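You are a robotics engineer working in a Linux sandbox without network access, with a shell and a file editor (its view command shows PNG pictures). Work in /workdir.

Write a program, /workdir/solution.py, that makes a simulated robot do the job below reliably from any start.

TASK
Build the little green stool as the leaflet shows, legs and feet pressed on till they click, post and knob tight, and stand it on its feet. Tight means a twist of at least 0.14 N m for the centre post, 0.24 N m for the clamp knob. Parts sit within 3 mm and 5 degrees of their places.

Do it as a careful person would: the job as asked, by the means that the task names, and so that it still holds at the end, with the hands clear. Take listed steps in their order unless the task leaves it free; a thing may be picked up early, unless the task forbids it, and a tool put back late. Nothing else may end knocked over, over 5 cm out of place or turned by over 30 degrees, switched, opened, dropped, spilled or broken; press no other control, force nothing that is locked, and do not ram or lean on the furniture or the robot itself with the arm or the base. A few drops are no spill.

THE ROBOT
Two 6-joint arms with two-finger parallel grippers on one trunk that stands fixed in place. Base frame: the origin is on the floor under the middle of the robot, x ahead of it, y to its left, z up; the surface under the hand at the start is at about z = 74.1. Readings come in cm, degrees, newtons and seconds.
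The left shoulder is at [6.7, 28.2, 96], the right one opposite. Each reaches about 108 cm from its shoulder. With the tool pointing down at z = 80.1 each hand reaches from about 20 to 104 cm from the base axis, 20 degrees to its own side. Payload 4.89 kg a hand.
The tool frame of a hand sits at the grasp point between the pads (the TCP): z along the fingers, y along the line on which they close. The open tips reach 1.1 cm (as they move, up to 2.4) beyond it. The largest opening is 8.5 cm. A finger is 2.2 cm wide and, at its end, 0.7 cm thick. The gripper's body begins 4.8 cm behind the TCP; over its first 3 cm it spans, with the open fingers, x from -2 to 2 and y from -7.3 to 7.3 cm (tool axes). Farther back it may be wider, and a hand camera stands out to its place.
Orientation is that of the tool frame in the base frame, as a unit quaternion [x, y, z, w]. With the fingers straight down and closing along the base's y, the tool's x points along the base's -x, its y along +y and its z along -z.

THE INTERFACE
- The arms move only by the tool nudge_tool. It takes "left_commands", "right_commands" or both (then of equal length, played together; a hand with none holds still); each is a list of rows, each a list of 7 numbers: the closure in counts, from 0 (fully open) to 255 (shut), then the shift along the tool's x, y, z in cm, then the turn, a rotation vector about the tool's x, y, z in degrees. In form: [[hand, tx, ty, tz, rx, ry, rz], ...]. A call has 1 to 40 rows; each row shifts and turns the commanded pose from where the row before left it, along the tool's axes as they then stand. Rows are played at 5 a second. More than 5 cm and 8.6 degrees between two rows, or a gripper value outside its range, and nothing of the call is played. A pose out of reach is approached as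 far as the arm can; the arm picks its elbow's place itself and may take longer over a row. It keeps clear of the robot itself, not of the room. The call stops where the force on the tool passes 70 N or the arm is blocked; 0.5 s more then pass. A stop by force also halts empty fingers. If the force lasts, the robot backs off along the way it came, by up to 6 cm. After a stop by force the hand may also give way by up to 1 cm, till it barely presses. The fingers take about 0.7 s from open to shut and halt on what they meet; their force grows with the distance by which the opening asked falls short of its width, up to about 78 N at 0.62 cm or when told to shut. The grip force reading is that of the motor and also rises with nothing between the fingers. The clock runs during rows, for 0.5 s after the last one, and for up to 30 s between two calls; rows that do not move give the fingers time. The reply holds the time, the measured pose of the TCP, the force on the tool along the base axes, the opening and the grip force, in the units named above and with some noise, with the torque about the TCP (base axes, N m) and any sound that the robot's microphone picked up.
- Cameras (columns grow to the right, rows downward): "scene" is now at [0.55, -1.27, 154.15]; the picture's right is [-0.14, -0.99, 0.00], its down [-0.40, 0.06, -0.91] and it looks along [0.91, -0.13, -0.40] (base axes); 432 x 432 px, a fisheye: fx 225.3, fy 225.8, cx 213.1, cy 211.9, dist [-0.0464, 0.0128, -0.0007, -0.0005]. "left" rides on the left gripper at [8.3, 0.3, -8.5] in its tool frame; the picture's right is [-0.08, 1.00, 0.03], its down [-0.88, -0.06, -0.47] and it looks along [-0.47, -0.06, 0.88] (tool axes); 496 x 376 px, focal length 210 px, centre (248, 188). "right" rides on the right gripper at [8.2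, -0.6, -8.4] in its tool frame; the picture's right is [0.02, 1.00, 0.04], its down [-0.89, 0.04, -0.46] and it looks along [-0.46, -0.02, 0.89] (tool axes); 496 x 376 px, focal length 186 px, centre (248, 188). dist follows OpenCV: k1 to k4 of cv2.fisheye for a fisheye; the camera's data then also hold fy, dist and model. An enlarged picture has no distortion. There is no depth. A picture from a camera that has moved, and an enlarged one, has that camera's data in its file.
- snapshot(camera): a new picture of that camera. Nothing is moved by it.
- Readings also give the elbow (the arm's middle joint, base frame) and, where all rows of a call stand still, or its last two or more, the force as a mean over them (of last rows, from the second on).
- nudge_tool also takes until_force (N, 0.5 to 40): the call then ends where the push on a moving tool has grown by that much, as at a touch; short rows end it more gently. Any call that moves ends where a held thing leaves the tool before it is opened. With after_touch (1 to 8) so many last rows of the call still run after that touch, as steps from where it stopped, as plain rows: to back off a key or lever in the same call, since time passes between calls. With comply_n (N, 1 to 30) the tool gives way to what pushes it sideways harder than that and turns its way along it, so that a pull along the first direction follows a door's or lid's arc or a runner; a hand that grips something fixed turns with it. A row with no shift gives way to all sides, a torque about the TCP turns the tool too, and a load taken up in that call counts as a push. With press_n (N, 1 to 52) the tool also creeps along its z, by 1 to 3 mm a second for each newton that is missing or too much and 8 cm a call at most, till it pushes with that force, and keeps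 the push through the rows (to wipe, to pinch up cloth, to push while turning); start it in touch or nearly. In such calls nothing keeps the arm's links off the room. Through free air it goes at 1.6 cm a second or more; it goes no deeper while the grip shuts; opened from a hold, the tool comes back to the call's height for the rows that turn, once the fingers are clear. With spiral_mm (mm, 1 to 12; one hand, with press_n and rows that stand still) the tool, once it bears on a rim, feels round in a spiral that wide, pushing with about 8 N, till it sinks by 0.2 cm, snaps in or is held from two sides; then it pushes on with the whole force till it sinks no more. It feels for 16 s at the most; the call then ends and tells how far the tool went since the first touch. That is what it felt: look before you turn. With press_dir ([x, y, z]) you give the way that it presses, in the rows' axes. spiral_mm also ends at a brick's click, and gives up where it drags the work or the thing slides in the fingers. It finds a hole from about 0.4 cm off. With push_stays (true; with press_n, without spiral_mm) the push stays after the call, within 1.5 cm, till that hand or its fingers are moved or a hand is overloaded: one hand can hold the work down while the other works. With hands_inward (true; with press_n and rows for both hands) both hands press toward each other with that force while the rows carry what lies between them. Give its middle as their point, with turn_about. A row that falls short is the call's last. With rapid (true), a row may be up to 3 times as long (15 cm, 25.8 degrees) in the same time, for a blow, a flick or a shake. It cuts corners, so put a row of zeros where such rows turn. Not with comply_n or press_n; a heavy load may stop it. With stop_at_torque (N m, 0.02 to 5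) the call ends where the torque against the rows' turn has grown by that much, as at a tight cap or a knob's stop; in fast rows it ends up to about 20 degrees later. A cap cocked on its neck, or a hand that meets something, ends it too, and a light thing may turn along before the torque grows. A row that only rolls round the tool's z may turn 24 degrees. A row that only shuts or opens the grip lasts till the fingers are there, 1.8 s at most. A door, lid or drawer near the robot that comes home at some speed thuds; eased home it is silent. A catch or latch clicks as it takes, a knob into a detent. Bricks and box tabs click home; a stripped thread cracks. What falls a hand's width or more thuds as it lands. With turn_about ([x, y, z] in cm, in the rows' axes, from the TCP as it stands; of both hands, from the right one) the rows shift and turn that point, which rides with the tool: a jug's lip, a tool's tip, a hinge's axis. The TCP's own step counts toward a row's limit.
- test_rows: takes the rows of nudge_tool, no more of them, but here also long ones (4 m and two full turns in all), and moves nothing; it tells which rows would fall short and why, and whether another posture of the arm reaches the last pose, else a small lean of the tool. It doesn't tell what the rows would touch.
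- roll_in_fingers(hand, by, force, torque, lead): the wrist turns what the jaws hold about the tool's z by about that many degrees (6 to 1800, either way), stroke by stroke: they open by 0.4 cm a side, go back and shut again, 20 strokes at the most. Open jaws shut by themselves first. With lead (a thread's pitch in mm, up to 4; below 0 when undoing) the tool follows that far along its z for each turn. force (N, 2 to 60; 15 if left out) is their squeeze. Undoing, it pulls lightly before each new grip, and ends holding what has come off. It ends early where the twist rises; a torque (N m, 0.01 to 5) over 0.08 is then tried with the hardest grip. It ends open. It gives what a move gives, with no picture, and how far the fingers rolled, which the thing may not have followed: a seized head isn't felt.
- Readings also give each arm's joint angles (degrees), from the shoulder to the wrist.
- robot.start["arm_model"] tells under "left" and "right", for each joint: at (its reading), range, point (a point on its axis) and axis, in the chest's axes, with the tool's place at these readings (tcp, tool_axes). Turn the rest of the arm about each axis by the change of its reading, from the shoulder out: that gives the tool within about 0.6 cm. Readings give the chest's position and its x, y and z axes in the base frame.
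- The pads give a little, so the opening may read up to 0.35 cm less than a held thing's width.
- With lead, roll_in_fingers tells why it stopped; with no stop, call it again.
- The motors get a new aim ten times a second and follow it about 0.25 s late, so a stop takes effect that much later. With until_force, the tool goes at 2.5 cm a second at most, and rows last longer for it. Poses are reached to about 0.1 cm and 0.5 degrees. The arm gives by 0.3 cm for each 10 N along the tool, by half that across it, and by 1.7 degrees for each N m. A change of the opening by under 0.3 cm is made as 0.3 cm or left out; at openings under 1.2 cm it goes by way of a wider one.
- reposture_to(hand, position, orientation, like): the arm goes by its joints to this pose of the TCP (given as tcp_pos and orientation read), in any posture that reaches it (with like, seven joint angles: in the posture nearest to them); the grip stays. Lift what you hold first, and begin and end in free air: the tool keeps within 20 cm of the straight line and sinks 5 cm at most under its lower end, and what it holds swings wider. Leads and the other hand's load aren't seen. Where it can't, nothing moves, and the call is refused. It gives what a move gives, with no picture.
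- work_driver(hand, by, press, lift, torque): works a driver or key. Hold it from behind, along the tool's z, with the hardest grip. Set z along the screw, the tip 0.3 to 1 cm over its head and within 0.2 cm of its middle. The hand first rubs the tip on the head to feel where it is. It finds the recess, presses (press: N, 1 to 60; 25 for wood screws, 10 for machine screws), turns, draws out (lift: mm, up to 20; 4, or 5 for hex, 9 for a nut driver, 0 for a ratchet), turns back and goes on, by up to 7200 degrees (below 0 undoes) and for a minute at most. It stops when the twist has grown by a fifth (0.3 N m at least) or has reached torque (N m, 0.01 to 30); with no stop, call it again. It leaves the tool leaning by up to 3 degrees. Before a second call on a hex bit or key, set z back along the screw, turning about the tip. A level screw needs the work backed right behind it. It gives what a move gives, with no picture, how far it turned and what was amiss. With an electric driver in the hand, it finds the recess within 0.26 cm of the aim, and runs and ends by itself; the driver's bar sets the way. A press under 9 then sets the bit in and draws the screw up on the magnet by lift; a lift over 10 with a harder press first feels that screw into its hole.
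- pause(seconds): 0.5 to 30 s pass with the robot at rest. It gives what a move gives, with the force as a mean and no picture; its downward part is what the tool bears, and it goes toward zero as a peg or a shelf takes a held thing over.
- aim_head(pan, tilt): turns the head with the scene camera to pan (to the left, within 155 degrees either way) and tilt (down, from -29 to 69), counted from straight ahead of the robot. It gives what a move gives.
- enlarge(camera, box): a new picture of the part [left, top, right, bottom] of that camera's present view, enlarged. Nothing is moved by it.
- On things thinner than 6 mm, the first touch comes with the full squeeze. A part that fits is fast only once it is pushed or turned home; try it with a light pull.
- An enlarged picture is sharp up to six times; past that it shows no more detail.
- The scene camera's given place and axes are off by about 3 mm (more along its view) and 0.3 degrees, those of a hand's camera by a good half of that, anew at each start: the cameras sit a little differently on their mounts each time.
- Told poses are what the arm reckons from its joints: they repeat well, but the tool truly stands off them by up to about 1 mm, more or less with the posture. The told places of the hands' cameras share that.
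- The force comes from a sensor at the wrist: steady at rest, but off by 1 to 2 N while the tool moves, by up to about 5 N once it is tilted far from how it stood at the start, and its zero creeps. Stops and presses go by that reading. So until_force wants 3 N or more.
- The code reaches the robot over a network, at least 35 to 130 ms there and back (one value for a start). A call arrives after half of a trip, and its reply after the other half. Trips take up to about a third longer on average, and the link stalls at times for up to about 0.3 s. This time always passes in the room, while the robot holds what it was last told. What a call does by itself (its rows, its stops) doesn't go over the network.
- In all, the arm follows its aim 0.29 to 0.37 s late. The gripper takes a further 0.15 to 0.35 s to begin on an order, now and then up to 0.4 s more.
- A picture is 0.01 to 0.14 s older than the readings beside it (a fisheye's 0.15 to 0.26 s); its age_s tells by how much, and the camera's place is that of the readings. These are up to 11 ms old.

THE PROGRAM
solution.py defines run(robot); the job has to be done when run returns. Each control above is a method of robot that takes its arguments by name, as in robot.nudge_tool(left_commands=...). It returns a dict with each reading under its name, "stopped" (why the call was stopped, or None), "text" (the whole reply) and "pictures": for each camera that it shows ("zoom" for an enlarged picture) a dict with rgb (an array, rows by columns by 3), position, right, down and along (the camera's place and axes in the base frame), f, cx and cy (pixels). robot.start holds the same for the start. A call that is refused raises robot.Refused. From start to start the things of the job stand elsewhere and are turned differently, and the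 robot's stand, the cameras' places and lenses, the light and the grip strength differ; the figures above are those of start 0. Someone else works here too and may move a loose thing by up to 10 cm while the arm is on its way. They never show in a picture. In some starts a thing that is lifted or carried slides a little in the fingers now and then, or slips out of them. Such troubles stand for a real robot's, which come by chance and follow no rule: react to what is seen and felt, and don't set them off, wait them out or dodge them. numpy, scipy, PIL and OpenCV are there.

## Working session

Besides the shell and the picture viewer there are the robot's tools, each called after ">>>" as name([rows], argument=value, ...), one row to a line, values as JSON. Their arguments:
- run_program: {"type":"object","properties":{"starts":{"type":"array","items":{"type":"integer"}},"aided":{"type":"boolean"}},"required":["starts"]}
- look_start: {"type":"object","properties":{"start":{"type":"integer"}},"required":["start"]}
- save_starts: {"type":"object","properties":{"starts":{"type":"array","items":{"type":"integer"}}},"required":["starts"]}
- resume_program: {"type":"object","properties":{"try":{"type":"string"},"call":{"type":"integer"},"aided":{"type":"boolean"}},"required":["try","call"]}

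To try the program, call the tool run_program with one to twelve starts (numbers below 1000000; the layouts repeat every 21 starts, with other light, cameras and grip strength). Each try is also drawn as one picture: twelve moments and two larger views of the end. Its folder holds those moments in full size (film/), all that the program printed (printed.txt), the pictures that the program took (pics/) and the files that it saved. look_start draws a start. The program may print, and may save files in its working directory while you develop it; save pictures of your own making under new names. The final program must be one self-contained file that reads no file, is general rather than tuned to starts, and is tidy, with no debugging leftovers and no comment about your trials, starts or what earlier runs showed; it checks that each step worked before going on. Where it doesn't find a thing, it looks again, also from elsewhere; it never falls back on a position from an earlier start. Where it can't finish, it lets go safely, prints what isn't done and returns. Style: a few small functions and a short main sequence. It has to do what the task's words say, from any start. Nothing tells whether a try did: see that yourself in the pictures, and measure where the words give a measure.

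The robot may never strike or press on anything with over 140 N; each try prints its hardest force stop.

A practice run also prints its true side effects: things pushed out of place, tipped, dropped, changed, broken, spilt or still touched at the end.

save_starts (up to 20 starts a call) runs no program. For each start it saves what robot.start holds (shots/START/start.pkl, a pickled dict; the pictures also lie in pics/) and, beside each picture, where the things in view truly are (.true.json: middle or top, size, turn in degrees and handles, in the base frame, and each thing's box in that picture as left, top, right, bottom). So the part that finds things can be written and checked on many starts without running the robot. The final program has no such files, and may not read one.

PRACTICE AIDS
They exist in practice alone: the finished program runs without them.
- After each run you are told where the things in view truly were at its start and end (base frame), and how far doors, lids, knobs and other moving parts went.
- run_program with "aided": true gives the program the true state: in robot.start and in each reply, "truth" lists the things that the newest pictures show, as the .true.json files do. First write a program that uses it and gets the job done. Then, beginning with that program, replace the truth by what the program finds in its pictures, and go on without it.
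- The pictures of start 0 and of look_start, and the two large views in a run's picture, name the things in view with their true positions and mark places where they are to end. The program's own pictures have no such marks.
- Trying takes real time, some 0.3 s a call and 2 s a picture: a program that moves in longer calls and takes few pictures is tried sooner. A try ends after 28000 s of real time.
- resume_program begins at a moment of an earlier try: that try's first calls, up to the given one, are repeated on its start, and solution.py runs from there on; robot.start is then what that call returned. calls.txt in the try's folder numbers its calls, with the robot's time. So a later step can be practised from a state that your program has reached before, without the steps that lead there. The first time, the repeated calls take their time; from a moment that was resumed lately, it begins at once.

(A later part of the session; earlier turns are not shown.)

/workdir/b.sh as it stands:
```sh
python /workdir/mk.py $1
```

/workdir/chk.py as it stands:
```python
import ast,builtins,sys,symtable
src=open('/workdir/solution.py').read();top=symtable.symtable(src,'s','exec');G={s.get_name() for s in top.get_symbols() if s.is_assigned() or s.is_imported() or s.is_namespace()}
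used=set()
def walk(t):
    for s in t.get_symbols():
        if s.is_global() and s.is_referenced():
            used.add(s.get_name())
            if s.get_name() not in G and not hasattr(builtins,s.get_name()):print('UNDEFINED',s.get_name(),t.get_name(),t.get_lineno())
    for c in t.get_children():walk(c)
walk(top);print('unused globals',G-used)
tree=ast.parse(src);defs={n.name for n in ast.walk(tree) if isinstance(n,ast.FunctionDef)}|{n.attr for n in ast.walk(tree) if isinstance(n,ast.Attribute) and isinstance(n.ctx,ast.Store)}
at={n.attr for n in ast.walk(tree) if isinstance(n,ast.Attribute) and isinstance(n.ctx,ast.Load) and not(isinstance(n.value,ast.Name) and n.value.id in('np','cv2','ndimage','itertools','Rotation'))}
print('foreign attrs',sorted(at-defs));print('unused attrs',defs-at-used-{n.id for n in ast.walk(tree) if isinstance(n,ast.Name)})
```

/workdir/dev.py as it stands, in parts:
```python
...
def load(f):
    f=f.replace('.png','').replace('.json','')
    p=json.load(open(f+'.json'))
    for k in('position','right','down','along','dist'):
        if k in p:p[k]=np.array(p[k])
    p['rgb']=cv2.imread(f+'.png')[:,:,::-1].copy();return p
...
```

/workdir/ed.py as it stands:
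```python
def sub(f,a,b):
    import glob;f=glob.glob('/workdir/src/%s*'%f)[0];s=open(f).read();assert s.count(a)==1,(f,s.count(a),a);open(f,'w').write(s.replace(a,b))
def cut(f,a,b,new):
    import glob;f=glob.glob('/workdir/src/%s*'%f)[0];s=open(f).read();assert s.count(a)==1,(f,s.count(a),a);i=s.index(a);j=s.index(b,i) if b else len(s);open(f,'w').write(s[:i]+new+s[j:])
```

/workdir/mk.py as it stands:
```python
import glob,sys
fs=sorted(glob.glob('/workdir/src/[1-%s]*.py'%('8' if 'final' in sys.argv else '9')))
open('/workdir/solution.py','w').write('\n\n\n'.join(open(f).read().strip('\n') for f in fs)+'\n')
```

```bash
cd /workdir && cat src/70_bench.py src/80_steps.py
```

```text
# ---------------------------------------------------------------- the bench

VANTAGES = (82, 24, 108), (70, 34, 112), (88, 17, 112)
ROUGH = (2, 2, 1, 0, 0, 5)
BERTH = 11  # A thing may have been moved by nearly this much since it was seen.


class Bench:
    """What is known of the table and the things on it, and the looks that keep it up to date."""

    def __init__(self, rig):
        rig.call('aim_head', pan=0, tilt=42)
        self.rig, self.arms, self.vantages = rig, rig.arms, itertools.cycle(VANTAGES)
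        self.scene, self.eyes = Camera(rig, 'scene'), {arm: Camera(rig, arm.name, arm) for arm in rig.arms}
        self.centre, self.table = np.array([82.0, -7.0, 75.0]), 74.1
        self.seat, self.fixed, self.loose, self.snags = Part('seat', pose(self.centre), 1.0), [], [], []
        self.calibrated, self.tight, self.stray, self.teetering = False, set(), None, []

    @property
    def others(self):
        return self.fixed + self.loose

    @property
    def things(self):
        return self.others + [self.seat] * all(load.kind != 'seat' for load in self.loads)

    @property
    def loads(self):
        return [arm.held.carried(arm.pose) for arm in self.arms if arm.held]

    def lift(self, arm, T):
        """How far a pose has to be raised for the arm and its load to pass well clear of all things."""
        load = arm.held.carried(T).solids() if arm.held else []
        balls = np.vstack([arm.balls(T, arm.width)] + [np.insert(body[::3], 3, 0, axis=1) for body in load])
        floor = self.table + (4 if self.fixed else 17)
        tops = np.vstack([body for part in self.things if part.kind != 'leaflet' for body in part.solids()])
        tops = tops[tops[:, 2] > floor]
        beyond = np.linalg.norm(balls[:, None, :2] - tops[:, :2], axis=2) - balls[:, 3:] - BERTH
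        heights = (tops[:, 2] - (1.2 if load else 0.4) * np.maximum(beyond, 0)).max(1, initial=floor)
        lack = (heights + 2.5 - balls @ (0, 0, 1, -1)).max()
        return lack * (lack > 0.5)

    def travel(self, goals):
        goals = {arm: goal for arm, goal in goals.items() if np.abs(arm.pose - goal).max() > 0.2}
        if goals:
            self.rig.play({arm: arm.travel_rows(goal, self.lift) for arm, goal in goals.items()})
        for arm, goal in goals.items():
            arm.check(goal)

    def go(self, arm, goal):
        """Takes one hand to a pose, with the other out of its way."""
        if apart(arm.pose, goal) < 3 and np.abs(arm.pose - goal)[:3, :3].max() < 0.25:
            return arm.move(goal)
        self.travel({arm.other: arm.other.rest})
        self.travel({arm: goal})

    def park(self):
        self.travel({arm: arm.rest for arm in self.arms})

    def overview(self, vantage):
        """Views of the whole table, from the head and from both hands."""
        (x, y, z), middle = vantage, self.centre[1]
        lookouts = {arm: arm.drawn_in(pose([x, middle + y * arm.side, z], frame(0.45 * arm.side * Y - Z, arm.side * Y)))
                    for arm in self.arms}
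        self.travel({arm: lookouts[arm] if arm.held else arm.rest for arm in self.arms})
        views = [self.scene.look(self.loads, [80, middle + 27 * arm.side, self.table], 33) for arm in self.arms]
        for arm in self.arms:
            arm.width = arm.width if arm.held else OPEN
        self.travel(lookouts)
        return views + [eye.look(self.loads) for eye in self.eyes.values()]

    def circle(self, point, *window):
        """Views of a point from all round."""
        views = []
        for arm, yaws in zip(self.arms, ((70, -70), (-110, 0, 110))):
            for yaw in yaws:
                self.go(arm, arm.drawn_in(pose(point, turn(Z, yaw)) @ pose([-6, 0, 20 if yaw else 26], DOWN)))
                views.append(self.eyes[arm].look((), *window))
        return views

    def feel_table(self):
        """The table's height, from a touch on one of the seat's sockets."""
        obstacles = Obstacles(self.others)
        poses = [pose(self.seat.point([*socket, 3.6]) + TIPS * Z, turn(Z, yaw) @ DOWN)
                 for socket in SOCKETS for yaw in range(0, 360, 30)]
        arm, T = cheapest([(np.linalg.norm(T[:3, 3] - arm.base) / 20, arm, T) for T in poses for arm in self.arms],
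                          lambda arm, T: obstacles.arm_cost(arm, [T, backed(T, 3)], 3), 'touch the seat')
        arm.width = 3.0
        self.go(arm, backed(T, 2.5))
        if not arm.feel(backed(T, -1.2), 5, 0.2):
            raise Failed('the seat was not felt where it was seen')
        height = self.table + arm.pose[2, 3] - T[2, 3] - 0.1
        arm.move(backed(T, 9))
        if apart(self.seat.pose, self.review_seat(arm).pose) > 0.9:
            raise Failed('the seat was moved before it was felt')
        return height

    def calibrate(self):
        """Finds the seat, and by it the parts' size, the table's height and the cameras' errors."""
        views = self.overview(next(self.vantages))
        guesses = Survey(views, self.table, 1.0).guesses('seat')
        if not guesses:
            raise Failed('the seat is not to be seen')
        seat = fit(guesses[0][1], views, ROUGH, 1.5, calibrate=True)
        views += self.circle(seat.middle)
        seat = fit(seat, views, ROUGH, calibrate=True)
        if seat.quality < 0.5:
            raise Failed('the views of the seat do not agree')
        self.seat, self.centre, self.table = seat, self.centre if self.fixed else seat.middle, seat.pose[2, 3]
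        self.survey(VANTAGES[0])
        self.table = seat.pose[2, 3] = self.feel_table()
        self.seat = fit(seat, views, ON_TABLE, 0.6, calibrate=True)
        self.survey(VANTAGES[0])
        self.teetering = [part for part in self.loose for thing in self.fixed if teeters(part, thing)]
        self.calibrated = True

    def survey(self, vantage=None):
        """Finds everything on the table anew."""
        search = Survey(self.overview(vantage or next(self.vantages)), self.table, self.seat.scale)
        self.seat = search.find_seat(self.seat)
        if not self.calibrated:
            with search.without([self.seat]):
                self.fixed = search.surroundings(self.centre)
        self.loose = search.find_loose(self.seat, self.fixed, [load.kind for load in self.loads])

    def take_stock(self):
        """Finds everything anew. A part that is due, but not plainly seen on the table, is sought on the seat."""
        self.survey()
        seat, kind = self.seat, self.seat.due
        plain = [part for part in self.loose if part.quality > 0.22 and np.hypot(*(part.middle - seat.middle)[:2]) > 14]
        if kind and not self.loads and sum(part.kind == kind for part in plain) < len(seat.vacant(kind)):
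            views = self.circle(seat.centre, seat.point(5 * Z), 20)
            self.park()
            views.append(self.scene.look((), seat.point(5 * Z), 22))
            self.stray = Cloud(kind, views, seat, self.fixed + plain).find()
            if self.stray:
                self.loose = [part for part in self.loose if gap(part, self.stray) > 1.9] + [self.stray]

    def find(self, kind):
        """The loose parts of a kind, or only the stray one. They are looked for from several places if need be."""
        for _ in VANTAGES:
            parts = [part for part in self.loose if part.kind == kind]
            if parts:
                return [self.stray] if self.stray in parts else parts
            self.survey()
        raise Failed(f'no {kind} is to be seen')

    def close_up(self, camera, part):
        """An enlarged view of a part, in which the other things of its colour are hidden."""
        radius = 2.3 + np.linalg.norm(np.vstack(part.bodies()) - part.centre, axis=1).max()
        others = self.others if part.kind == 'seat' else self.things + self.seat.fittings()
        alike = [other for other in others if other is not part and TINT.get(other.kind) is TINT[part.kind]]
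        return camera.look(alike, part.centre, radius)

    def inspect(self, arm, part, grasp):
        """Two close looks at a part, on the way to taking it."""
        views, aside = [], backed(grasp, 14) @ pose(6 * Y * np.sign((arm.base - grasp[:3, 3]) @ grasp[:3, 1]))
        aside = arm.drawn_in(moved(aside, self.lift(arm, aside) * Z))
        for T in (aside, backed(grasp, 7.5)):
            self.go(arm, T)
            views.append(self.close_up(self.eyes[arm], part))
        seen = refined(part, views, 1.3)
        if fit(seen, views[1:], np.full(6, 0.02), 0.2).quality < 0.3:
            raise Failed(f'the {part.kind} is no longer where it was seen')
        self.seat, *self.loose = (seen if known is part else known for known in [self.seat] + self.loose)
        return seen

    def review_load(self, arm, helpers=()):
        """Looks at how the load lies in the fingers."""
        load = arm.held.carried(arm.pose)
        views = [self.close_up(camera, load) for camera in (self.eyes[arm], self.scene, *helpers)]
        for view in views:
            view.lenient = load.kind == 'post'  # It is no longer white in the fingers' shade.
        tilt, skew = (1, 0.1 + 10 * abs(arm.held.axis[1])) if load.kind in RODS else (0.3, 0.1)
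        doubt = np.array((0.2, 0.2, 0.2, 2, 2, 2) if load.kind == 'brace' else (0.02, 0.12, 0.15, tilt, skew, 0))
        seen = fit(load, views, doubt, 0.8)
        for droop in (0, 20, -20, 40, -40, 60, -60):
            if not droop or (load.kind in RODS and seen.quality < 0.42):
                other = fit(arm.held.carried(arm.pose @ pose(axes=turn(Y, droop))), views, 7 * doubt, 2.2)
                seen = other if other.quality > seen.quality + 0.06 + 0.06 * view.lenient + abs(droop) / 500 else seen
        if seen.quality > 0.32:
            arm.held = seen.carried(inverse(arm.pose))

    def seat_views(self, arm):
        return [self.eyes[arm].look(self.loads), self.scene.look(self.loads, self.seat.centre, 18)]

    def review_seat(self, arm):
        """Looks at where the seat is now, past a hand and its load."""
        seat = refined(self.seat, self.seat_views(arm), 1.5)
        if seat.quality < 0.3:
            raise Failed('the seat is no longer where it was seen')
        self.seat = seat
        return seat


# ---------------------------------------------------------------- handling

def pinch(arm, width):
    """Closes lightly on something soft, by degrees, till the grip is steady."""
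    forces = [0.0]
    for squeeze in (-0.2, 0.3, 0.3) + (0.62,) * 5:
        if min(forces[-2:]) < 7.5 or np.ptp(forces[-2:]) > 3:
            arm.grip(width - squeeze)
            forces.append(arm.reading('gripper_force'))


def close_on(arm, part):
    """Shuts the fingers without a jolt, and checks that they have the part. Returns it as it is held.

    A rubber foot is only pinched. A post or leg that lay askew between the pads may stay so.
    """
    skew = abs(part.axis @ arm.pose[:3, 1])
    width = (LENGTH if part.kind in CAPS and skew > 0.8 else WIDTH)[part.kind] * part.scale
    if part.kind == 'foot':
        pinch(arm, width)
    else:
        for opening in (width + 0.3, width, 0):
            arm.grip(opening)
    excess = arm.reading('opening') - width
    if arm.empty or not -0.45 * width < excess < 0.27 + 4 * skew * (part.kind in RODS):
        raise Failed(f'the {arm.name} hand missed the {part.kind}')
    return gripped(part, arm.pose, max(excess - 0.1, 0) / 2.8)


def reach_round(bench, arm, part, T):
    """Brings the open fingers down round a part, nudging it to their middle if they stop short.

    What still stops them is noted as a snag.
    """
    arm.move(backed(T, 5.5 if part.upright and LENGTH[part.kind] > 5 else 3.7))
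    if arm.feel(T, 5, 0.4) and 0.6 < apart(arm.pose, T) < 2.6:
        arm.rise(0.2)
        for width in (WIDTH[part.kind] + 0.3, arm.width):
            arm.grip(width)
        arm.feel(T, 9)
    if apart(arm.pose, T) > 0.8:
        tips = [(0, side * (arm.width / 2 + 0.35), tip_reach(arm.width)) for side in (-1, 1)]
        bench.snags += [Part('snag', pose(tip), 1.0) for tip in placed(arm.pose, tips)]
        raise Failed(f'the fingers met something beside the {part.kind}')


def pick(bench, parts, places=()):
    """Lifts one of these parts off the table, and returns the arm that holds it."""
    part, arm, T, width = choose_grasp(bench.arms, parts, bench.things + bench.snags, places)
    if part is not bench.stray:
        arm.width = max(width, 6.5)
        part = bench.inspect(arm, part, T)
        part, arm, T, width = choose_grasp(bench.arms, [part], bench.things + bench.snags, places)
    arm.width = width
    bench.go(arm, backed(T, 7.5))
    reach_round(bench, arm, part, T)
    arm.held = close_on(arm, part)
    bench.loose, bench.snags = [other for other in bench.loose if other is not part], []
    for at in bench.seat.vacant(part.kind) if places else ():
        if apart(part.pose, bench.seat.place(at)) < 1.5 and holds_fast(bench, arm):
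            bench.seat.fitted += ((part.kind, at),)
            arm.release()
            raise Failed(f'the {part.kind} was taken for loose, but it is fast in its place')
    way_out = [moved(arm.pose, Z), backed(moved(arm.pose, Z), 9)] if part is bench.stray else [moved(arm.pose, 4 * Z)]
    arm.move(*map(arm.drawn_in, way_out), step=1.2)
    return arm


def set_down(bench, arm):
    """Lowers the load onto a free spot till the table bears it, lets go and draws back. Returns it as it lies."""
    T = choose_spot(arm, arm.held, arm.pose, bench.things)
    bench.go(arm, moved(T, 2.5 * Z))
    arm.feel(moved(T, -0.8 * Z), 4 + 3 * (arm.held.kind == 'seat'), 0.2)
    part = arm.held.carried(arm.pose)
    if part.kind == 'seat':
        bench.seat = settled(part, bench.table)
    else:
        bench.loose.append(part)
    arm.release()
    arm.move(backed(arm.pose, 5))
    return part


def make_safe(bench):
    """Lays a leg on the table that would roll off the insert at the least jolt."""
    legs, bench.teetering = bench.teetering, []
    set_down(bench, pick(bench, legs))


def hemmed_in(part, seat):
    """Whether a part lies on the table so hard against the seat that no finger fits between them."""
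    local = placed(inverse(seat.pose), np.vstack(part.bodies())) / seat.scale
    return -0.7 < (np.abs(local[:, :2]) - (11.5, 9)).max(1).min() < 1.2 and local[:, 2].min() < 1.2


def shift_seat(bench):
    """Moves the seat away from a part that is due, or nearer if it is too far to be worked on from above."""
    def remoteness(seat):
        return max(np.hypot(*(seat.point(at) - bench.rig.right.base)[:2]) for at in seat.vacant('foot'))

    hemmed = [part for part in bench.find(bench.seat.due) if hemmed_in(part, bench.seat)]
    if hemmed or (remoteness(bench.seat) > 86 and bench.stray not in bench.loose):
        try:
            seat, arm, T, _ = choose_grasp(bench.arms, [bench.seat], bench.things, ())
            goal = choose_spot(arm, gripped(seat, T), T, bench.others)
        except Failed:
            return
        if hemmed or remoteness(seat) - remoteness(seat.carried(goal @ inverse(T))) > 2.5:
            set_down(bench, pick(bench, [bench.seat]))


def hand_over(bench, giver, places):
    """Passes the load to the other hand, which takes it from another side."""
    taker = giver.other

    def second_grasp():
        options = [(0.1 * rank + 3 * (not can_fit(taker, gripped(giver.held, T), places)), T)
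                   for rank, T in enumerate(second_grasps(giver.held))]
        return cheapest(options, lambda T: 0, f'hand the {giver.held.kind} over')[0]

    T = choose_meeting(giver, second_grasp(), bench.seat, bench.others)
    bench.go(giver, moved(T, max(bench.lift(giver, T), bench.lift(taker, taker.unwound(T @ second_grasp()))) * Z))
    taker.width = WIDTH[giver.held.kind] + SLACK
    bench.travel({taker: backed(taker.unwound(giver.pose @ second_grasp()), 9)})
    bench.review_load(giver, [bench.eyes[taker]])
    T = taker.unwound(giver.pose @ second_grasp())
    taker.move(backed(T, 5.5))
    if taker.feel(T, 8, 0.5):
        raise Failed('the hands did not meet as planned')
    taker.held = close_on(taker, giver.held.carried(giver.pose))
    giver.release()
    giver.move(backed(giver.pose, 6))
    return taker


def fetch(bench, kind):
    """Gets a part of this kind into a hand, held so that it can be fitted."""
    places = [bench.seat.place(at) for at in bench.seat.vacant(kind)]
    arm = next((arm for arm in bench.arms if arm.held), None) or pick(bench, bench.find(kind), places)
    for _ in range(6):
        bench.review_load(arm)
        if can_fit(arm, arm.held, places):
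            return arm
        if second_grasps(arm.held):
            arm = hand_over(bench, arm, places)
        else:
            arm = pick(bench, [set_down(bench, arm)], places)
    raise Failed(f'no good hold on the {kind} was found')


# ---------------------------------------------------------------- fitting

# How far above its place a part first meets what it goes onto, and the twist that makes it tight (N m).
LEAD = dict(post=1.4, leg=3.2, brace=6.25, knob=1.0, foot=1.45)
TIGHT = dict(post=0.14, knob=0.24)
STROKE = 320
TAPS = [radius * turn(Z, yaw) @ X for radius in (0.2, 0.4) for yaw in (0, 60, -60, 120, -120, 180)]


def line_up(bench, arm, at):
    """Holds the load just over its place, after a look at both. Returns the tool's pose with the load home."""
    kind, obstacles = arm.held.kind, Obstacles(bench.things)
    hover = (LEAD[kind] + 1.5) * Z

    def in_view(T):
        across = T[:2, 0]
        return abs(across @ unit(T[:2, 3])) + across @ (T[:3, 3] - bench.seat.middle)[:2] / 20

    def wound_up(T):
        return abs(arm.posture(T)[0][3] - arm.side * STROKE / 2) / 30

    def surcharge(T):
        return obstacles.arm_cost(arm, [moved(T, Z), moved(T, hover)], WIDTH[kind] + SLACK)

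    def best(cost):
        options = [(cost(T), T) for T in fitting_poses(arm.held, bench.seat.place(at))]
        return cheapest(options, surcharge, f'fit the {kind}')[0]

    bench.go(arm, moved(best(in_view), hover))
    bench.review_load(arm)
    if kind in TIGHT:
        bench.go(arm, moved(best(wound_up), hover))
    bench.review_seat(arm)
    home = best(lambda T: angle(T[:3, 0], arm.pose[:3, 0]))
    arm.move(moved(home, (LEAD[kind] + 0.7) * Z))
    arm.tare()
    return home


def enter(arm, home, taps=()):
    """Lowers the load, and tells whether it went in. On a rim it taps at these offsets, then feels round."""
    rim = home[2, 3] + LEAD[arm.held.kind] - min(1.2, 0.4 * LEAD[arm.held.kind])
    arm.feel(moved(home, -0.3 * Z), 5, 0.25)
    for aside in taps:
        if arm.pose[2, 3] > rim:
            arm.move(moved(arm.pose, 0.4 * Z), moved(home, aside + (arm.pose[2, 3] + 0.4 - home[2, 3]) * Z))
            arm.feel(moved(home, aside - 0.3 * Z), 5, 0.25)
    if arm.pose[2, 3] > rim:
        arm.press(12, spiral_mm=6)
    return arm.pose[2, 3] < rim


def holds_fast(bench, arm):
    """Lifts the load a little, and tells whether the seat comes along. If it slid in the fingers, it is tried anew."""
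    arm.ease()
    low = arm.pose
    arm.move(moved(low, 1.2 * Z), step=0.5)
    seen = fit(bench.seat.carried(pose(0.5 * Z)), bench.seat_views(arm), (0.5, 0.5, 1, 2, 2, 5), 1.3)
    arm.feel(low, 9, 0.3)
    if seen.quality < 0.42:
        arm.release()
        raise Failed('the seat has shifted')
    lifted = (seen.pose @ inverse(bench.seat.pose) @ low - low)[2, 3] > 0.45
    return lifted or (apart(arm.pose, low) > 0.4 and holds_fast(bench, arm))


def stroke(arm, held, force):
    """Turns a part clockwise as far as the wrist goes, and tells whether its twist stopped that."""
    count = int(np.clip((arm.side * arm.posture(arm.pose)[0][3] + STROKE / 2) / 8, 1, 40))
    return arm.press(force, [arm.row(spin=-8 * held.axis)] * count, turn_about=held.middle.tolist(),
                     stop_at_torque=0.8 * TIGHT[held.kind])


def screw_on(bench, arm, home):
    """Sets the load on its stud and turns it once round. Tells whether the thread has caught."""
    if arm.held.kind == 'knob':
        arm.feel(home, 4, 0.2)
    elif not enter(arm, home, TAPS):
        return False
    stroke(arm, arm.held, 10)
    return holds_fast(bench, arm)


def comes_tight(arm, kind):
    """Twists on by degrees, pushing ever harder, and tells whether the twist gets well past the one asked."""
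    twist = 0.0
    for force in np.linspace(10, 24, 18):
        if twist < 1.8 * TIGHT[kind]:
            arm.press(force, [arm.row(), arm.row(spin=1.3 * Z)] + [arm.row()] * 3)
            twist = max(twist, arm.strain[1])
    return twist > 1.25 * TIGHT[kind]


def tighten(bench, kind):
    """Screws a part down, stroke by stroke, till it is tight. The push keeps the seat from turning along."""
    part = Part(kind, bench.seat.place(STEPS[kind][0]), bench.seat.scale)
    T = pose(part.point(GRIP[kind][0] * Z) + (TIPS + 0.2) * Z, DOWN)
    arm = min(bench.arms, key=lambda arm: apart(arm.pose, T) + 100 * (not arm.reaches(T, 1)))
    arm.width = WIDTH[kind] + SLACK
    T = arm.rolls(T, arm.side * STROKE / 2)[-1]
    bench.go(arm, backed(T, 5))
    if arm.feel(T, 5, 0.5):
        raise Failed(f'the fingers did not get round the {kind}')
    if arm.grip() < 1.5:
        bench.seat.fitted = bench.seat.fitted[:-1]
        raise Failed(f'the {kind} is not in its place')
    for _ in range(12):
        arm.tare()
        tight = stroke(arm, close_on(arm, part), 16) and comes_tight(arm, kind)
        arm.ease()
        arm.release()
        if tight:
            bench.tight.add(kind)
            return arm.move(backed(arm.pose, 5))
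        arm.move(*arm.rolls(pose(T[:3, 3], frame(-Z, arm.pose[:3, 0])), arm.side * STROKE / 2))
    raise Failed(f'the {kind} does not come tight')


def push_top(arm, part):
    """Pushes on a part's top with the shut fingertips, and a little harder if it does not click."""
    clicks = arm.rig.clicks
    edge = [-np.clip(8 * arm.pose[2, 0], -1, 1), 0, tip_reach(0)]
    top = moved(arm.pose, part.point(LENGTH[part.kind] * Z) - placed(arm.pose, edge))
    arm.move(moved(top, 1.5 * Z))
    arm.grip()
    if arm.feel(moved(top, -0.5 * Z)):
        arm.press(52)
        if arm.rig.clicks == clicks:
            arm.rise(-0.45)
        arm.ease()
    arm.move(moved(top, 1.5 * Z))


def press_on(bench, arm, home):
    """Presses the load on till it clicks: a leg in the fingers, a foot or a stubborn leg by its top."""
    clicks, part = arm.rig.clicks, arm.held.carried(home)
    if not enter(arm, home):
        return False
    for force in (30, 52):
        if part.kind == 'leg' and arm.rig.clicks == clicks:
            arm.press(force)
    if arm.rig.clicks == clicks:
        arm.ease()
        arm.release()
        push_top(arm, part)
    if arm.rig.clicks > clicks:
        return True
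    arm.grip(WIDTH[part.kind] + SLACK)
    arm.feel(home)
    arm.held = close_on(arm, part)
    return holds_fast(bench, arm)


def lay_on(_, arm, home):
    """Lowers the brace over the legs, and tells whether it is down on the post."""
    return enter(arm, home) and arm.pose[2, 3] < home[2, 3] + 0.7


FASTEN = dict(post=screw_on, leg=press_on, brace=lay_on, knob=screw_on, foot=press_on)


def mount(bench, kind):
    """Fetches one part and fits it, at the vacant place that the other arm would reach worst."""
    if not bench.loads:
        shift_seat(bench)
    arm = fetch(bench, kind)
    at = max((at for at in bench.seat.vacant(kind) if can_fit(arm, arm.held, [bench.seat.place(at)])),
             key=lambda at: np.linalg.norm(bench.seat.point(at) - arm.other.base))
    for _ in range(3):
        done = FASTEN[kind](bench, arm, line_up(bench, arm, at))
        bench.seat.fitted += ((kind, at),) * bool(done)
        arm.ease()
        if done and arm.held:
            arm.release()
        arm.move(moved(arm.pose, (4 if done else 1.5) * Z))
        if done:
            return
    if kind == 'foot':  # Its ends look much alike: one that won't go on may be upside down.
        arm.held = arm.held.reversed()
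    elif kind == 'knob':
        set_down(bench, arm)
    raise Failed(f'the {kind} did not go on')


def quarter_turn(bench):
    """Lays the stool on its side, or rolls it from there onto its feet and lets it down on an open finger."""
    arm, grip, carried, rolled = choose_quarter_turn(bench.arms, bench.seat, bench.others)
    arm.width, width, poses = 4.8, WIDTH['leg'] if bench.seat.upright else 2.4, guiding(rolled, grip)
    bench.go(arm, backed(bench.seat.pose @ grip, 5))
    bench.review_seat(arm)
    if arm.feel(bench.seat.pose @ grip, 6, 0.5) or abs(arm.grip() - width) > 0.5:
        raise Failed(f'the {arm.name} hand missed the stool')
    arm.held = bench.seat.at(inverse(grip))
    arm.move(*(stage.pose @ grip for stage in carried), step=1.0)
    arm.feel(moved(poses[0], -0.8 * Z), 7, 0.2)
    for start, goal in zip(poses, poses[1:4]):
        arm.press(6, arm.rows([goal], 0.7, start))
    arm.release()
    bench.seat = rolled[-1]
    for T, opening in zip(poses[4:], (6.6, OPEN)):  # The rim would jam between the fingers as it comes level.
        arm.move(T, step=0.8)
        arm.grip(opening)
    arm.move(backed(poses[-1], 5), step=0.8)
    bench.survey(VANTAGES[0])


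# ---------------------------------------------------------------- the job

def free_hands(bench, keep_parts=False):
    """Opens the empty hands and draws them back, and sets down what the others hold."""
    for arm in bench.arms:
        if not arm.held and arm.pose[2, 3] < bench.table + 32:
            arm.release()
            arm.move(arm.drawn_in(backed(arm.pose, 6)))
    for arm in bench.arms:
        if arm.held and (arm.held.kind == 'seat' or not keep_parts):
            set_down(bench, arm)


def remaining(bench):
    """What is still to be done, in the leaflet's order: a name, a step and its arguments."""
    steps = [] if bench.calibrated else [('find the parts', Bench.calibrate)]
    steps += [('take a leg off the edge of the insert', make_safe)] if bench.teetering else []
    for kind in STEPS:
        steps += [(f'fit a {kind}', mount, kind)] * len(bench.seat.vacant(kind))
        if kind in TIGHT and kind not in bench.tight:
            steps.append((f'tighten the {kind}', tighten, kind))
    if bench.seat.axis[2] > -0.9:
        return steps + [('stand the stool on its feet', quarter_turn)]
    return steps + ([] if bench.seat.quality else [('see that the stool stands', Bench.survey)])


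def wind_up(bench):
    """Lets go of everything, clears the hands away and tells how far the job got."""
    for _ in range(2):
        for step in (free_hands, Bench.park):
            with contextlib.suppress(Failed):
                step(bench)
    undone = ', '.join(name for name, *_ in remaining(bench))
    print(f'Not done: {undone}.' if undone else 'The stool is built and stands on its feet.')


def run(robot):
    bench, mishaps = Bench(Rig(robot)), 0
    for _ in range(50):
        if not remaining(bench) or mishaps > 8:
            break
        try:
            if mishaps:
                free_hands(bench, keep_parts=mishaps != 4)
                if bench.calibrated:
                    bench.take_stock()
            for _, step, *arguments in remaining(bench)[:1]:
                step(bench, *arguments)
            mishaps = 0
        except (Failed, np.linalg.LinAlgError, cv2.error) as mishap:
            print(f'Mishap: {mishap}.')
            mishaps += 1
    wind_up(bench)
```

```bash
cd /workdir && python - <<'E'
from ed import *
sub('70', """        for view in views:
            view.lenient = load.kind == 'post'  # It is no longer white in the fingers' shade.
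""", """        shaded = load.kind == 'post'  # It is no longer white in the fingers' shade.
        for view in views:
            view.lenient = shaded
""")
sub('70', "0.06 * view.lenient", "0.06 * shaded")
E
sh b.sh && python chk.py | head -1; awk 'length>120' src/[1-8]*.py; cp -r src /tmp/src_v10
```

```text
unused globals {'run'}
```

>>> run_program(starts=[101,102,104,105,106,107,108,109,110,111,112,113])

```text
start 101: the program ran to its end; ended at 1060 s after 616 calls; force stops 0; side effects: none; picture: runs/056_start101/film.png
truly, at the start (base frame, cm): stool seat middle [81.4, -22.6, 76.6], turned 6.0 degrees; cross brace middle [88.7, -65.0, 76.7], turned -155.0 degrees; centre post middle [72.4, 18.6, 76.9], turned 103.0 degrees; stool leg middle [80.4, 13.5, 77.1], turned -9.0 degrees; stool leg middle [75.3, -4.2, 76.9], turned -57.0 degrees; stool leg middle [101.2, 15.9, 76.3], turned 56.0 degrees; stool leg middle [103.0, 5.0, 76.3], turned 21.0 degrees; clamp knob middle [76.1, 7.1, 76.5], turned -60.0 degrees; rubber foot middle [69.3, -42.6, 75.9], turned -106.0 degrees; rubber foot middle [67.8, -59.2, 76.7], turned -88.0 degrees; rubber foot middle [77.0, -49.0, 76.7], turned 171.0 degrees; rubber foot middle [74.0, -53.5, 76.7], turned 127.0 degrees; stool brace insert middle [81.3, -56.8, 75.4], turned -117.0 degrees
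truly, at the end (base frame, cm): stool seat middle [81.7, -22.5, 88.7], turned 16.0 degrees; cross brace middle [81.7, -22.5, 81.2], turned -163.0 degrees; stool leg middle [88.2, -14.3, 82.8], turned 58.0 degrees; stool leg middle [75.3, -30.7, 82.8], turned 60.0 degrees; stool leg middle [71.8, -19.2, 82.8], turned 24.0 degrees; rubber foot middle [71.8, -19.2, 75.9], turned -123.0 degrees; rubber foot middle [88.2, -14.3, 75.9], turned 104.0 degrees; rubber foot middle [75.3, -30.7, 75.9], turned -135.0 degrees
Mishap: the seat was not felt where it was seen.
The stool is built and stands on its feet.

start 102: the program ran to its end; ended at 1097 s after 603 calls; force stops 0; side effects: none; picture: runs/056_start102/film.png
truly, at the start (base frame, cm): stool seat middle [88.4, -10.0, 76.6], turned -180.0 degrees; cross brace middle [88.2, -39.7, 76.3], turned -166.0 degrees; centre post middle [79.7, 33.6, 76.0], turned 156.0 degrees; stool leg middle [93.7, 41.3, 76.3], turned 84.0 degrees; stool leg middle [74.0, 23.9, 77.1], turned 150.0 degrees; stool leg middle [102.6, 30.9, 76.3], turned -100.0 degrees; stool leg middle [105.4, 16.7, 76.3], turned 55.0 degrees; clamp knob middle [73.0, 14.3, 76.4], turned -94.0 degrees; rubber foot middle [68.0, -26.8, 76.6], turned -160.0 degrees; rubber foot middle [66.7, -47.8, 76.6], turned 147.0 degrees; rubber foot middle [70.6, -33.9, 76.6], turned 94.0 degrees; rubber foot middle [65.5, -38.9, 76.6], turned 149.0 degrees; stool brace insert middle [77.7, -38.4, 75.4], turned -95.0 degrees; stool leg insert middle [85.9, 19.8, 76.3], turned -91.0 degrees
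truly, at the end (base frame, cm): stool seat middle [83.9, -8.6, 88.8], turned -18.0 degrees; cross brace middle [83.9, -8.6, 81.2], turned -18.0 degrees; stool leg middle [94.0, -5.5, 82.8], turned -89.0 degrees; stool leg middle [90.3, -17.1, 82.8], turned -81.0 degrees; stool leg middle [73.8, -11.8, 82.8], turned 103.0 degrees; stool leg middle [77.6, -0.2, 82.8], turned 54.0 degrees; rubber foot middle [77.6, -0.2, 75.8], turned -3.0 degrees; rubber foot middle [94.0, -5.5, 75.8], turned 125.0 degrees; rubber foot middle [73.8, -11.8, 75.8], turned -19.0 degrees; rubber foot middle [90.3, -17.1, 75.8], turned -152.0 degrees
The stool is built and stands on its feet.

start 104: the program ran to its end; ended at 1077 s after 626 calls; force stops 0; side effects: none; picture: runs/056_start104/film.png
truly, at the start (base frame, cm): stool seat middle [84.0, 0.8, 75.6], turned 13.0 degrees; cross brace middle [92.2, -37.6, 75.4], turned -98.0 degrees; centre post middle [65.1, 30.3, 75.9], turned 57.0 degrees; stool leg middle [66.4, 24.6, 81.7], turned -148.0 degrees; stool leg middle [63.5, 36.4, 75.3], turned -156.0 degrees; stool leg middle [92.6, 35.2, 75.3], turned -92.0 degrees; stool leg middle [92.2, 22.3, 75.3], turned -123.0 degrees; clamp knob middle [67.0, -26.4, 75.5], turned -11.0 degrees; rubber foot middle [62.1, 16.4, 75.6], turned -161.0 degrees; rubber foot middle [66.9, -42.1, 75.6], turned 173.0 degrees; rubber foot middle [73.5, -45.8, 75.6], turned -26.0 degrees; stool leg insert middle [73.2, 25.7, 75.3], turned -74.0 degrees; stool brace insert middle [79.0, -36.0, 74.4], turned -79.0 degrees
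truly, at the end (base frame, cm): stool seat middle [75.9, -3.1, 87.6], turned -3.0 degrees; cross brace middle [75.9, -3.0, 80.1], turned 178.0 degrees; stool leg middle [67.2, -8.7, 81.7], turned -6.0 degrees; stool leg middle [84.7, 2.5, 81.7], turned -48.0 degrees; stool leg middle [67.7, 3.3, 81.7], turned 116.0 degrees; rubber foot middle [67.2, -8.7, 74.8], turned 9.0 degrees; rubber foot middle [84.2, -9.4, 74.8], turned -163.0 degrees; rubber foot middle [67.7, 3.3, 74.8], turned 133.0 degrees; rubber foot middle [84.7, 2.5, 74.8], turned -159.0 degrees
Mishap: the foot slipped out of the right hand.
The stool is built and stands on its feet.

start 105: the program ran to its end; ended at 996 s after 574 calls; force stops 0; side effects: none; picture: runs/056_start105/film.png
truly, at the start (base frame, cm): stool seat middle [76.5, -11.6, 75.9], turned -103.0 degrees; cross brace middle [76.2, -54.3, 75.8], turned -158.0 degrees; centre post middle [67.9, 19.5, 76.1], turned 19.0 degrees; stool leg middle [74.5, 31.6, 75.9], turned 139.0 degrees; stool leg middle [75.8, 13.9, 82.1], turned -60.0 degrees; stool leg middle [87.5, 30.8, 75.6], turned 179.0 degrees; stool leg middle [93.7, 18.9, 75.6], turned 81.0 degrees; clamp knob middle [63.4, 10.4, 75.8], turned -104.0 degrees; rubber foot middle [66.3, -30.0, 76.0], turned -119.0 degrees; rubber foot middle [61.8, -45.1, 76.0], turned 179.0 degrees; rubber foot middle [69.6, -35.3, 76.0], turned -117.0 degrees; rubber foot middle [74.2, -36.0, 76.0], turned 69.0 degrees; stool leg insert middle [76.1, 18.7, 75.6], turned -99.0 degrees; stool brace insert middle [76.8, -40.9, 74.8], turned -106.0 degrees
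truly, at the end (base frame, cm): stool seat middle [82.5, -11.3, 87.9], turned -163.0 degrees; cross brace middle [82.5, -11.3, 80.5], turned -163.0 degrees; stool leg middle [72.6, -8.1, 82.0], turned 95.0 degrees; stool leg middle [88.8, -3.1, 82.0], turned 76.0 degrees; stool leg middle [76.1, -19.5, 82.0], turned 96.0 degrees; rubber foot middle [88.8, -3.1, 75.2], turned 21.0 degrees; rubber foot middle [72.6, -8.1, 75.2], turned 18.0 degrees; rubber foot middle [76.1, -19.5, 75.2], turned -46.0 degrees
The stool is built and stands on its feet.

start 106: the program ran to its end; ended at 1084 s after 635 calls; force stops 0; side effects: none; picture: runs/056_start106/film.png
truly, at the start (base frame, cm): stool seat middle [82.2, -6.9, 76.0], turned -79.0 degrees; cross brace middle [92.9, -42.0, 75.9], turned 1.0 degrees; centre post middle [81.3, 10.5, 76.2], turned -88.0 degrees; stool leg middle [70.8, 26.2, 76.5], turned 131.0 degrees; stool leg middle [71.3, 18.5, 76.5], turned -34.0 degrees; stool leg middle [90.3, 37.9, 75.7], turned 57.0 degrees; stool leg middle [99.0, 30.7, 75.7], turned -103.0 degrees; clamp knob middle [73.6, -46.5, 75.9], turned -45.0 degrees; rubber foot middle [75.5, 15.7, 76.1], turned 19.0 degrees; rubber foot middle [70.0, -35.3, 76.0], turned 121.0 degrees; rubber foot middle [95.7, -25.0, 75.3], turned -21.0 degrees; rubber foot middle [65.4, -46.4, 75.9], turned 43.0 degrees; stool brace insert middle [79.6, -37.1, 74.8], turned -86.0 degrees; stool leg insert middle [81.0, 21.1, 75.7], turned -77.0 degrees
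truly, at the end (base frame, cm): stool seat middle [82.0, -9.2, 87.9], turned 179.0 degrees; cross brace middle [82.0, -9.2, 80.5], turned -1.0 degrees; stool leg middle [73.5, -15.0, 82.1], turned 93.0 degrees; stool leg middle [73.6, -3.2, 82.1], turned 93.0 degrees; stool leg middle [90.5, -3.4, 82.1], turned -125.0 degrees; stool leg middle [90.3, -15.2, 82.1], turned -83.0 degrees; rubber foot middle [90.3, -15.2, 75.3], turned -50.0 degrees; rubber foot middle [90.5, -3.4, 75.3], turned -151.0 degrees; rubber foot middle [73.5, -15.0, 75.3], turned -175.0 degrees; rubber foot middle [73.6, -3.2, 75.3], turned 104.0 degrees
truly, parts that move: desk fan speed dial turns from 0 (shut) to 120 (open) degrees: 0 at the start, 0 to 0 on the way, 0 at the end
Mishap: the seat is no longer where it was seen.
The stool is built and stands on its feet.

start 107: the program ran to its end; ended at 1099 s after 654 calls; force stops 0; side effects: none; picture: runs/056_start107/film.png
truly, at the start (base frame, cm): stool seat middle [84.1, -4.3, 76.5], turned -1.0 degrees; cross brace middle [83.5, -41.7, 76.5], turned -100.0 degrees; centre post middle [65.2, 11.1, 76.0], turned 80.0 degrees; stool leg middle [77.7, 27.3, 77.0], turned -177.0 degrees; stool leg middle [68.1, 30.7, 76.8], turned 125.0 degrees; stool leg middle [93.5, 38.1, 76.2], turned -105.0 degrees; stool leg middle [99.3, 16.8, 76.2], turned 15.0 degrees; clamp knob middle [75.1, 22.2, 76.3], turned -128.0 degrees; rubber foot middle [64.9, -30.4, 76.5], turned -117.0 degrees; rubber foot middle [65.8, -50.8, 76.5], turned 146.0 degrees; rubber foot middle [65.8, -36.0, 76.5], turned -129.0 degrees; rubber foot middle [62.8, -45.9, 76.5], turned -4.0 degrees; stool brace insert middle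 [76.2, -40.2, 75.3], turned -94.0 degrees; stool leg insert middle [82.3, 20.0, 76.2], turned -93.0 degrees
truly, at the end (base frame, cm): stool seat middle [79.0, -7.6, 88.4], turned -15.0 degrees; cross brace middle [79.0, -7.7, 81.0], turned -15.0 degrees; stool leg middle [69.3, -11.1, 82.5], turned 101.0 degrees; stool leg middle [88.7, -4.1, 82.5], turned -87.0 degrees; stool leg middle [85.5, -15.6, 82.5], turned 47.0 degrees; stool leg middle [72.4, 0.3, 82.5], turned -2.0 degrees; rubber foot middle [72.4, 0.3, 75.8], turned 17.0 degrees; rubber foot middle [88.7, -4.1, 75.8], turned 129.0 degrees; rubber foot middle [69.3, -11.1, 75.8], turned -151.0 degrees; rubber foot middle [85.5, -15.6, 75.8], turned 4.0 degrees
Mishap: the seat is no longer where it was seen.
Mishap: the fingers met something beside the leg.
Mishap: the fingers met something beside the leg.
Mishap: the fingers met something beside the leg.
The stool is built and stands on its feet.

start 108: the program ran to its end; ended at 1183 s after 647 calls; force stops 0; side effects: none; picture: runs/056_start108/film.png
truly, at the start (base frame, cm): stool seat middle [87.1, -12.3, 75.5], turned -43.0 degrees; cross brace middle [90.3, -47.7, 75.7], turned 38.0 degrees; centre post middle [78.1, -2.6, 75.0], turned -45.0 degrees; stool leg middle [84.1, 39.5, 75.2], turned 95.0 degrees; stool leg middle [77.4, 18.1, 76.0], turned -3.0 degrees; stool leg middle [106.2, 12.5, 75.2], turned -154.0 degrees; stool leg middle [91.8, 13.0, 81.6], turned 3.0 degrees; clamp knob middle [70.6, 21.6, 75.4], turned -114.0 degrees; rubber foot middle [75.0, -31.8, 75.6], turned 76.0 degrees; rubber foot middle [67.4, -46.1, 75.6], turned 119.0 degrees; rubber foot middle [75.8, -39.1,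 75.6], turned -105.0 degrees; rubber foot middle [69.0, -35.4, 75.6], turned -78.0 degrees; stool brace insert middle [81.7, -39.8, 74.4], turned -107.0 degrees; stool leg insert middle [82.8, 17.1, 75.2], turned -85.0 degrees
truly, at the end (base frame, cm): stool seat middle [84.1, -10.6, 87.4], turned -29.0 degrees; cross brace middle [84.2, -10.6, 80.0], turned 151.0 degrees; stool leg middle [88.5, -19.9, 81.6], turned -159.0 degrees; stool leg middle [94.3, -9.5, 81.6], turned -116.0 degrees; stool leg middle [79.7, -1.3, 81.6], turned -127.0 degrees; stool leg middle [73.9, -11.6, 81.6], turned 147.0 degrees; rubber foot middle [79.7, -1.3, 74.8], turned 154.0 degrees; rubber foot middle [88.5, -19.9, 74.8], turned -133.0 degrees; rubber foot middle [73.9, -11.6, 74.8], turned 159.0 degrees; rubber foot middle [94.3, -9.5, 74.8], turned -35.0 degrees
Mishap: the seat is no longer where it was seen.
Mishap: the fingers met something beside the post.
The stool is built and stands on its feet.

start 109: the program ran to its end; ended at 1149 s after 660 calls; force stops 0; side effects: none; picture: runs/056_start109/film.png
truly, at the start (base frame, cm): stool seat middle [87.9, -1.7, 74.9], turned 101.0 degrees; cross brace middle [92.9, -39.6, 74.9], turned 70.0 degrees; centre post middle [65.1, 7.8, 74.4], turned 70.0 degrees; stool leg middle [66.5, 37.6, 74.9], turned 146.0 degrees; stool leg middle [64.6, 19.8, 75.3], turned 73.0 degrees; stool leg middle [97.4, 20.8, 74.6], turned 1.0 degrees; stool leg middle [93.8, 27.3, 74.6], turned 1.0 degrees; clamp knob middle [74.9, -47.0, 74.8], turned 22.0 degrees; rubber foot middle [75.5, -24.8, 75.0], turned 55.0 degrees; rubber foot middle [72.7, -34.2, 75.0], turned 11.0 degrees; rubber foot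 middle [72.2, -29.9, 75.0], turned -76.0 degrees; rubber foot middle [69.0, 24.0, 74.9], turned 127.0 degrees; stool leg insert middle [77.9, 26.2, 74.6], turned -83.0 degrees; stool brace insert middle [83.2, -35.4, 73.8], turned -87.0 degrees
truly, at the end (base frame, cm): stool seat middle [81.9, -3.4, 86.8], turned 12.0 degrees; cross brace middle [82.0, -3.5, 79.4], turned 12.0 degrees; stool leg middle [72.4, 0.6, 80.9], turned 105.0 degrees; stool leg middle [75.0, -11.0, 80.9], turned 121.0 degrees; stool leg middle [88.9, 4.1, 80.9], turned -135.0 degrees; rubber foot middle [72.4, 0.6, 74.2], turned 120.0 degrees; rubber foot middle [75.0, -11.0, 74.2], turned -93.0 degrees; rubber foot middle [88.9, 4.1, 74.2], turned -129.0 degrees
Mishap: the seat is no longer where it was seen.
Mishap: the foot slipped out of the right hand.
The stool is built and stands on its feet.

start 110: the program ran to its end; ended at 1046 s after 596 calls; force stops 0; side effects: ks leg0 on the floor; picture: runs/056_start110/film.png
truly, at the start (base frame, cm): stool seat middle [83.2, 1.4, 75.5], turned 103.0 degrees; cross brace middle [85.8, -33.6, 75.6], turned 112.0 degrees; centre post middle [72.8, 31.9, 75.8], turned 10.0 degrees; stool leg middle [68.5, 26.0, 76.0], turned -54.0 degrees; stool leg middle [77.5, 50.9, 75.3], turned 92.0 degrees; stool leg middle [101.5, 32.3, 75.3], turned -156.0 degrees; stool leg middle [97.5, 49.0, 75.3], turned 46.0 degrees; clamp knob middle [71.0, -28.0, 75.5], turned -139.0 degrees; rubber foot middle [70.0, -20.6, 75.6], turned -100.0 degrees; rubber foot middle [71.5, -40.4, 75.6], turned 17.0 degrees; rubber foot middle [75.4, 18.3, 75.6], turned -162.0 degrees; rubber foot middle [73.1, -33.4, 75.6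], turned 121.0 degrees; stool leg insert middle [78.9, 28.0, 75.3], turned -78.0 degrees; stool brace insert middle [80.2, -30.1, 74.5], turned -78.0 degrees
truly, at the end (base frame, cm): stool seat middle [72.1, -2.0, 75.5], turned 98.0 degrees; cross brace middle [85.8, -33.6, 75.6], turned 112.0 degrees; centre post middle [72.1, -2.0, 80.0], turned 162.0 degrees; stool leg middle [74.2, 3.4, 1.3], turned -2.0 degrees; stool leg middle [79.0, -9.4, 81.3], turned 89.0 degrees; stool leg middle [76.8, 7.0, 81.3], turned -166.0 degrees; stool leg middle [67.5, -11.0, 81.3], turned 49.0 degrees; clamp knob middle [71.0, -28.0, 75.5], turned -139.0 degrees; rubber foot middle [70.0, -20.6, 75.6], turned -100.0 degrees; rubber foot middle [71.5, -40.4, 75.6], turned 17.0 degrees; rubber foot middle [75.9, 18.3, 75.6], turned -163.0 degrees; rubber foot middle [73.1, -33.4, 75.6], turned 121.0 degrees
Mishap: the fingers met something beside the post.
Mishap: no leg is to be seen.
Mishap: no leg is to be seen.
Mishap: no leg is to be seen.
Mishap: no leg is to be seen.
Mishap: no leg is to be seen.
Mishap: no leg is to be seen.
Mishap: no leg is to be seen.
Mishap: no leg is to be seen.
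Mishap: no leg is to be seen.
Not done: fit a leg, fit a brace, fit a knob, tighten the knob, fit a foot, fit a foot, fit a foot, fit a foot, stand the stool on its feet.

start 111: the program ran to its end; ended at 1091 s after 612 calls; force stops 0; side effects: none; picture: runs/056_start111/film.png
truly, at the start (base frame, cm): stool seat middle [83.6, -10.6, 76.5], turned -177.0 degrees; cross brace middle [94.7, -35.4, 76.6], turned -141.0 degrees; centre post middle [76.8, 22.2, 76.7], turned 52.0 degrees; stool leg middle [73.4, 30.0, 76.9], turned -85.0 degrees; stool leg middle [78.3, 8.2, 76.2], turned -95.0 degrees; stool leg middle [103.8, 19.1, 76.4], turned -52.0 degrees; stool leg middle [102.1, 13.9, 76.4], turned 89.0 degrees; clamp knob middle [75.4, -46.7, 76.4], turned 3.0 degrees; rubber foot middle [74.7, -31.2, 76.6], turned 132.0 degrees; rubber foot middle [71.6, 15.2, 76.5], turned 128.0 degrees; rubber foot middle [67.8, -29.3, 75.7], turned 73.0 degrees; rubber foot middle [70.7, -38.4, 76.2], turned 4.0 degrees
truly, at the end (base frame, cm): stool seat middle [83.6, -10.1, 88.5], turned 168.0 degrees; cross brace middle [83.7, -10.1, 81.0], turned 168.0 degrees; stool leg middle [76.6, -2.5, 82.6], turned 104.0 degrees; stool leg middle [93.2, -6.1, 82.6], turned -87.0 degrees; stool leg middle [74.1, -14.2, 82.6], turned 23.0 degrees; stool leg middle [90.7, -17.7, 82.6], turned 131.0 degrees; clamp knob middle [83.6, -10.1, 79.5], turned -91.0 degrees; rubber foot middle [93.2, -6.1, 75.7], turned -81.0 degrees; rubber foot middle [90.7, -17.7, 75.7], turned -156.0 degrees; rubber foot middle [76.6, -2.5, 75.7], turned 52.0 degrees; rubber foot middle [74.1, -14.2, 75.7], turned 164.0 degrees
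Mishap: the leg is no longer where it was seen.
The stool is built and stands on its feet.

start 112: the program ran to its end; ended at 1008 s after 603 calls; force stops 0; side effects: none; picture: runs/056_start112/film.png
truly, at the start (base frame, cm): stool seat middle [89.9, -11.7, 75.8], turned -147.0 degrees; cross brace middle [99.4, -50.8, 75.7], turned -118.0 degrees; centre post middle [64.3, 18.7, 76.0], turned 22.0 degrees; stool leg middle [65.6, 10.1, 75.9], turned -97.0 degrees; stool leg middle [92.6, 3.1, 75.5], turned 102.0 degrees; stool leg middle [93.5, 29.9, 75.5], turned -88.0 degrees; stool leg middle [87.3, 17.2, 81.7], turned 8.0 degrees; clamp knob middle [74.6, -52.7, 75.7], turned -67.0 degrees; rubber foot middle [79.7, -33.2, 75.9], turned 169.0 degrees; rubber foot middle [69.1, 7.4, 75.8], turned -18.0 degrees; rubber foot middle [78.0, -40.8, 75.9], turned -70.0 degrees; rubber foot middle [74.7, -46.5, 75.9], turned 102.0 degrees; stool leg insert middle [77.8, 18.4, 75.5], turned -69.0 degrees
truly, at the end (base frame, cm): stool seat middle [84.0, -9.7, 87.3], turned -18.0 degrees; cross brace middle [84.1, -9.7, 80.1], turned 162.0 degrees; stool leg middle [93.6, -6.8, 81.6], turned -34.0 degrees; stool leg middle [78.1, -1.7, 81.6], turned 142.0 degrees; stool leg middle [90.0, -17.7, 81.6], turned 28.0 degrees; stool leg middle [74.5, -12.6, 81.6], turned 169.0 degrees; rubber foot middle [74.5, -12.7, 75.1], turned -92.0 degrees; rubber foot middle [78.1, -1.7, 75.1], turned -166.0 degrees; rubber foot middle [93.6, -6.8, 75.1], turned -18.0 degrees; rubber foot middle [90.0, -17.7, 75.1], turned 172.0 degrees
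Mishap: the leg is no longer where it was seen.
The stool is built and stands on its feet.

start 113: the program ran to its end; ended at 1317 s after 762 calls; force stops 0; side effects: none; picture: runs/056_start113/film.png
truly, at the start (base frame, cm): stool seat middle [85.9, 3.4, 75.2], turned 12.0 degrees; cross brace middle [94.7, -25.8, 75.4], turned 107.0 degrees; centre post middle [74.2, 33.3, 75.4], turned 59.0 degrees; stool leg middle [70.9, 39.5, 74.9], turned -144.0 degrees; stool leg middle [85.7, 22.3, 81.1], turned 115.0 degrees; stool leg middle [99.0, 31.3, 74.9], turned -78.0 degrees; stool leg middle [102.2, 40.7, 74.9], turned -74.0 degrees; clamp knob middle [76.1, -21.0, 75.1], turned -162.0 degrees; rubber foot middle [81.1, -28.6, 75.3], turned -168.0 degrees; rubber foot middle [82.6, -41.7, 75.3], turned 56.0 degrees; rubber foot middle [80.5, -33.9, 75.3], turned 124.0 degrees; rubber foot middle [75.8, 17.5, 75.2], turned -66.0 degrees; stool brace insert middle [90.4, -27.2, 74.1], turned -73.0 degrees; stool leg insert middle [83.9, 26.6, 74.9], turned -73.0 degrees
truly, at the end (base frame, cm): stool seat middle [81.9, 0.9, 86.7], turned -178.0 degrees; cross brace middle [82.0, 0.9, 79.5], turned 2.0 degrees; stool leg middle [74.0, -5.1, 81.0], turned 62.0 degrees; stool leg middle [89.9, 6.9, 81.0], turned -62.0 degrees; stool leg middle [73.6, 6.4, 81.0], turned 103.0 degrees; rubber foot middle [73.6, 6.4, 74.5], turned -26.0 degrees; rubber foot middle [89.9, 6.9, 74.5], turned 139.0 degrees; rubber foot middle [74.0, -5.1, 74.5], turned -112.0 degrees
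Mishap: the post did not go on.
Mishap: the post is no longer where it was seen.
Mishap: the brace slipped out of the right hand.
The stool is built and stands on its feet.
```

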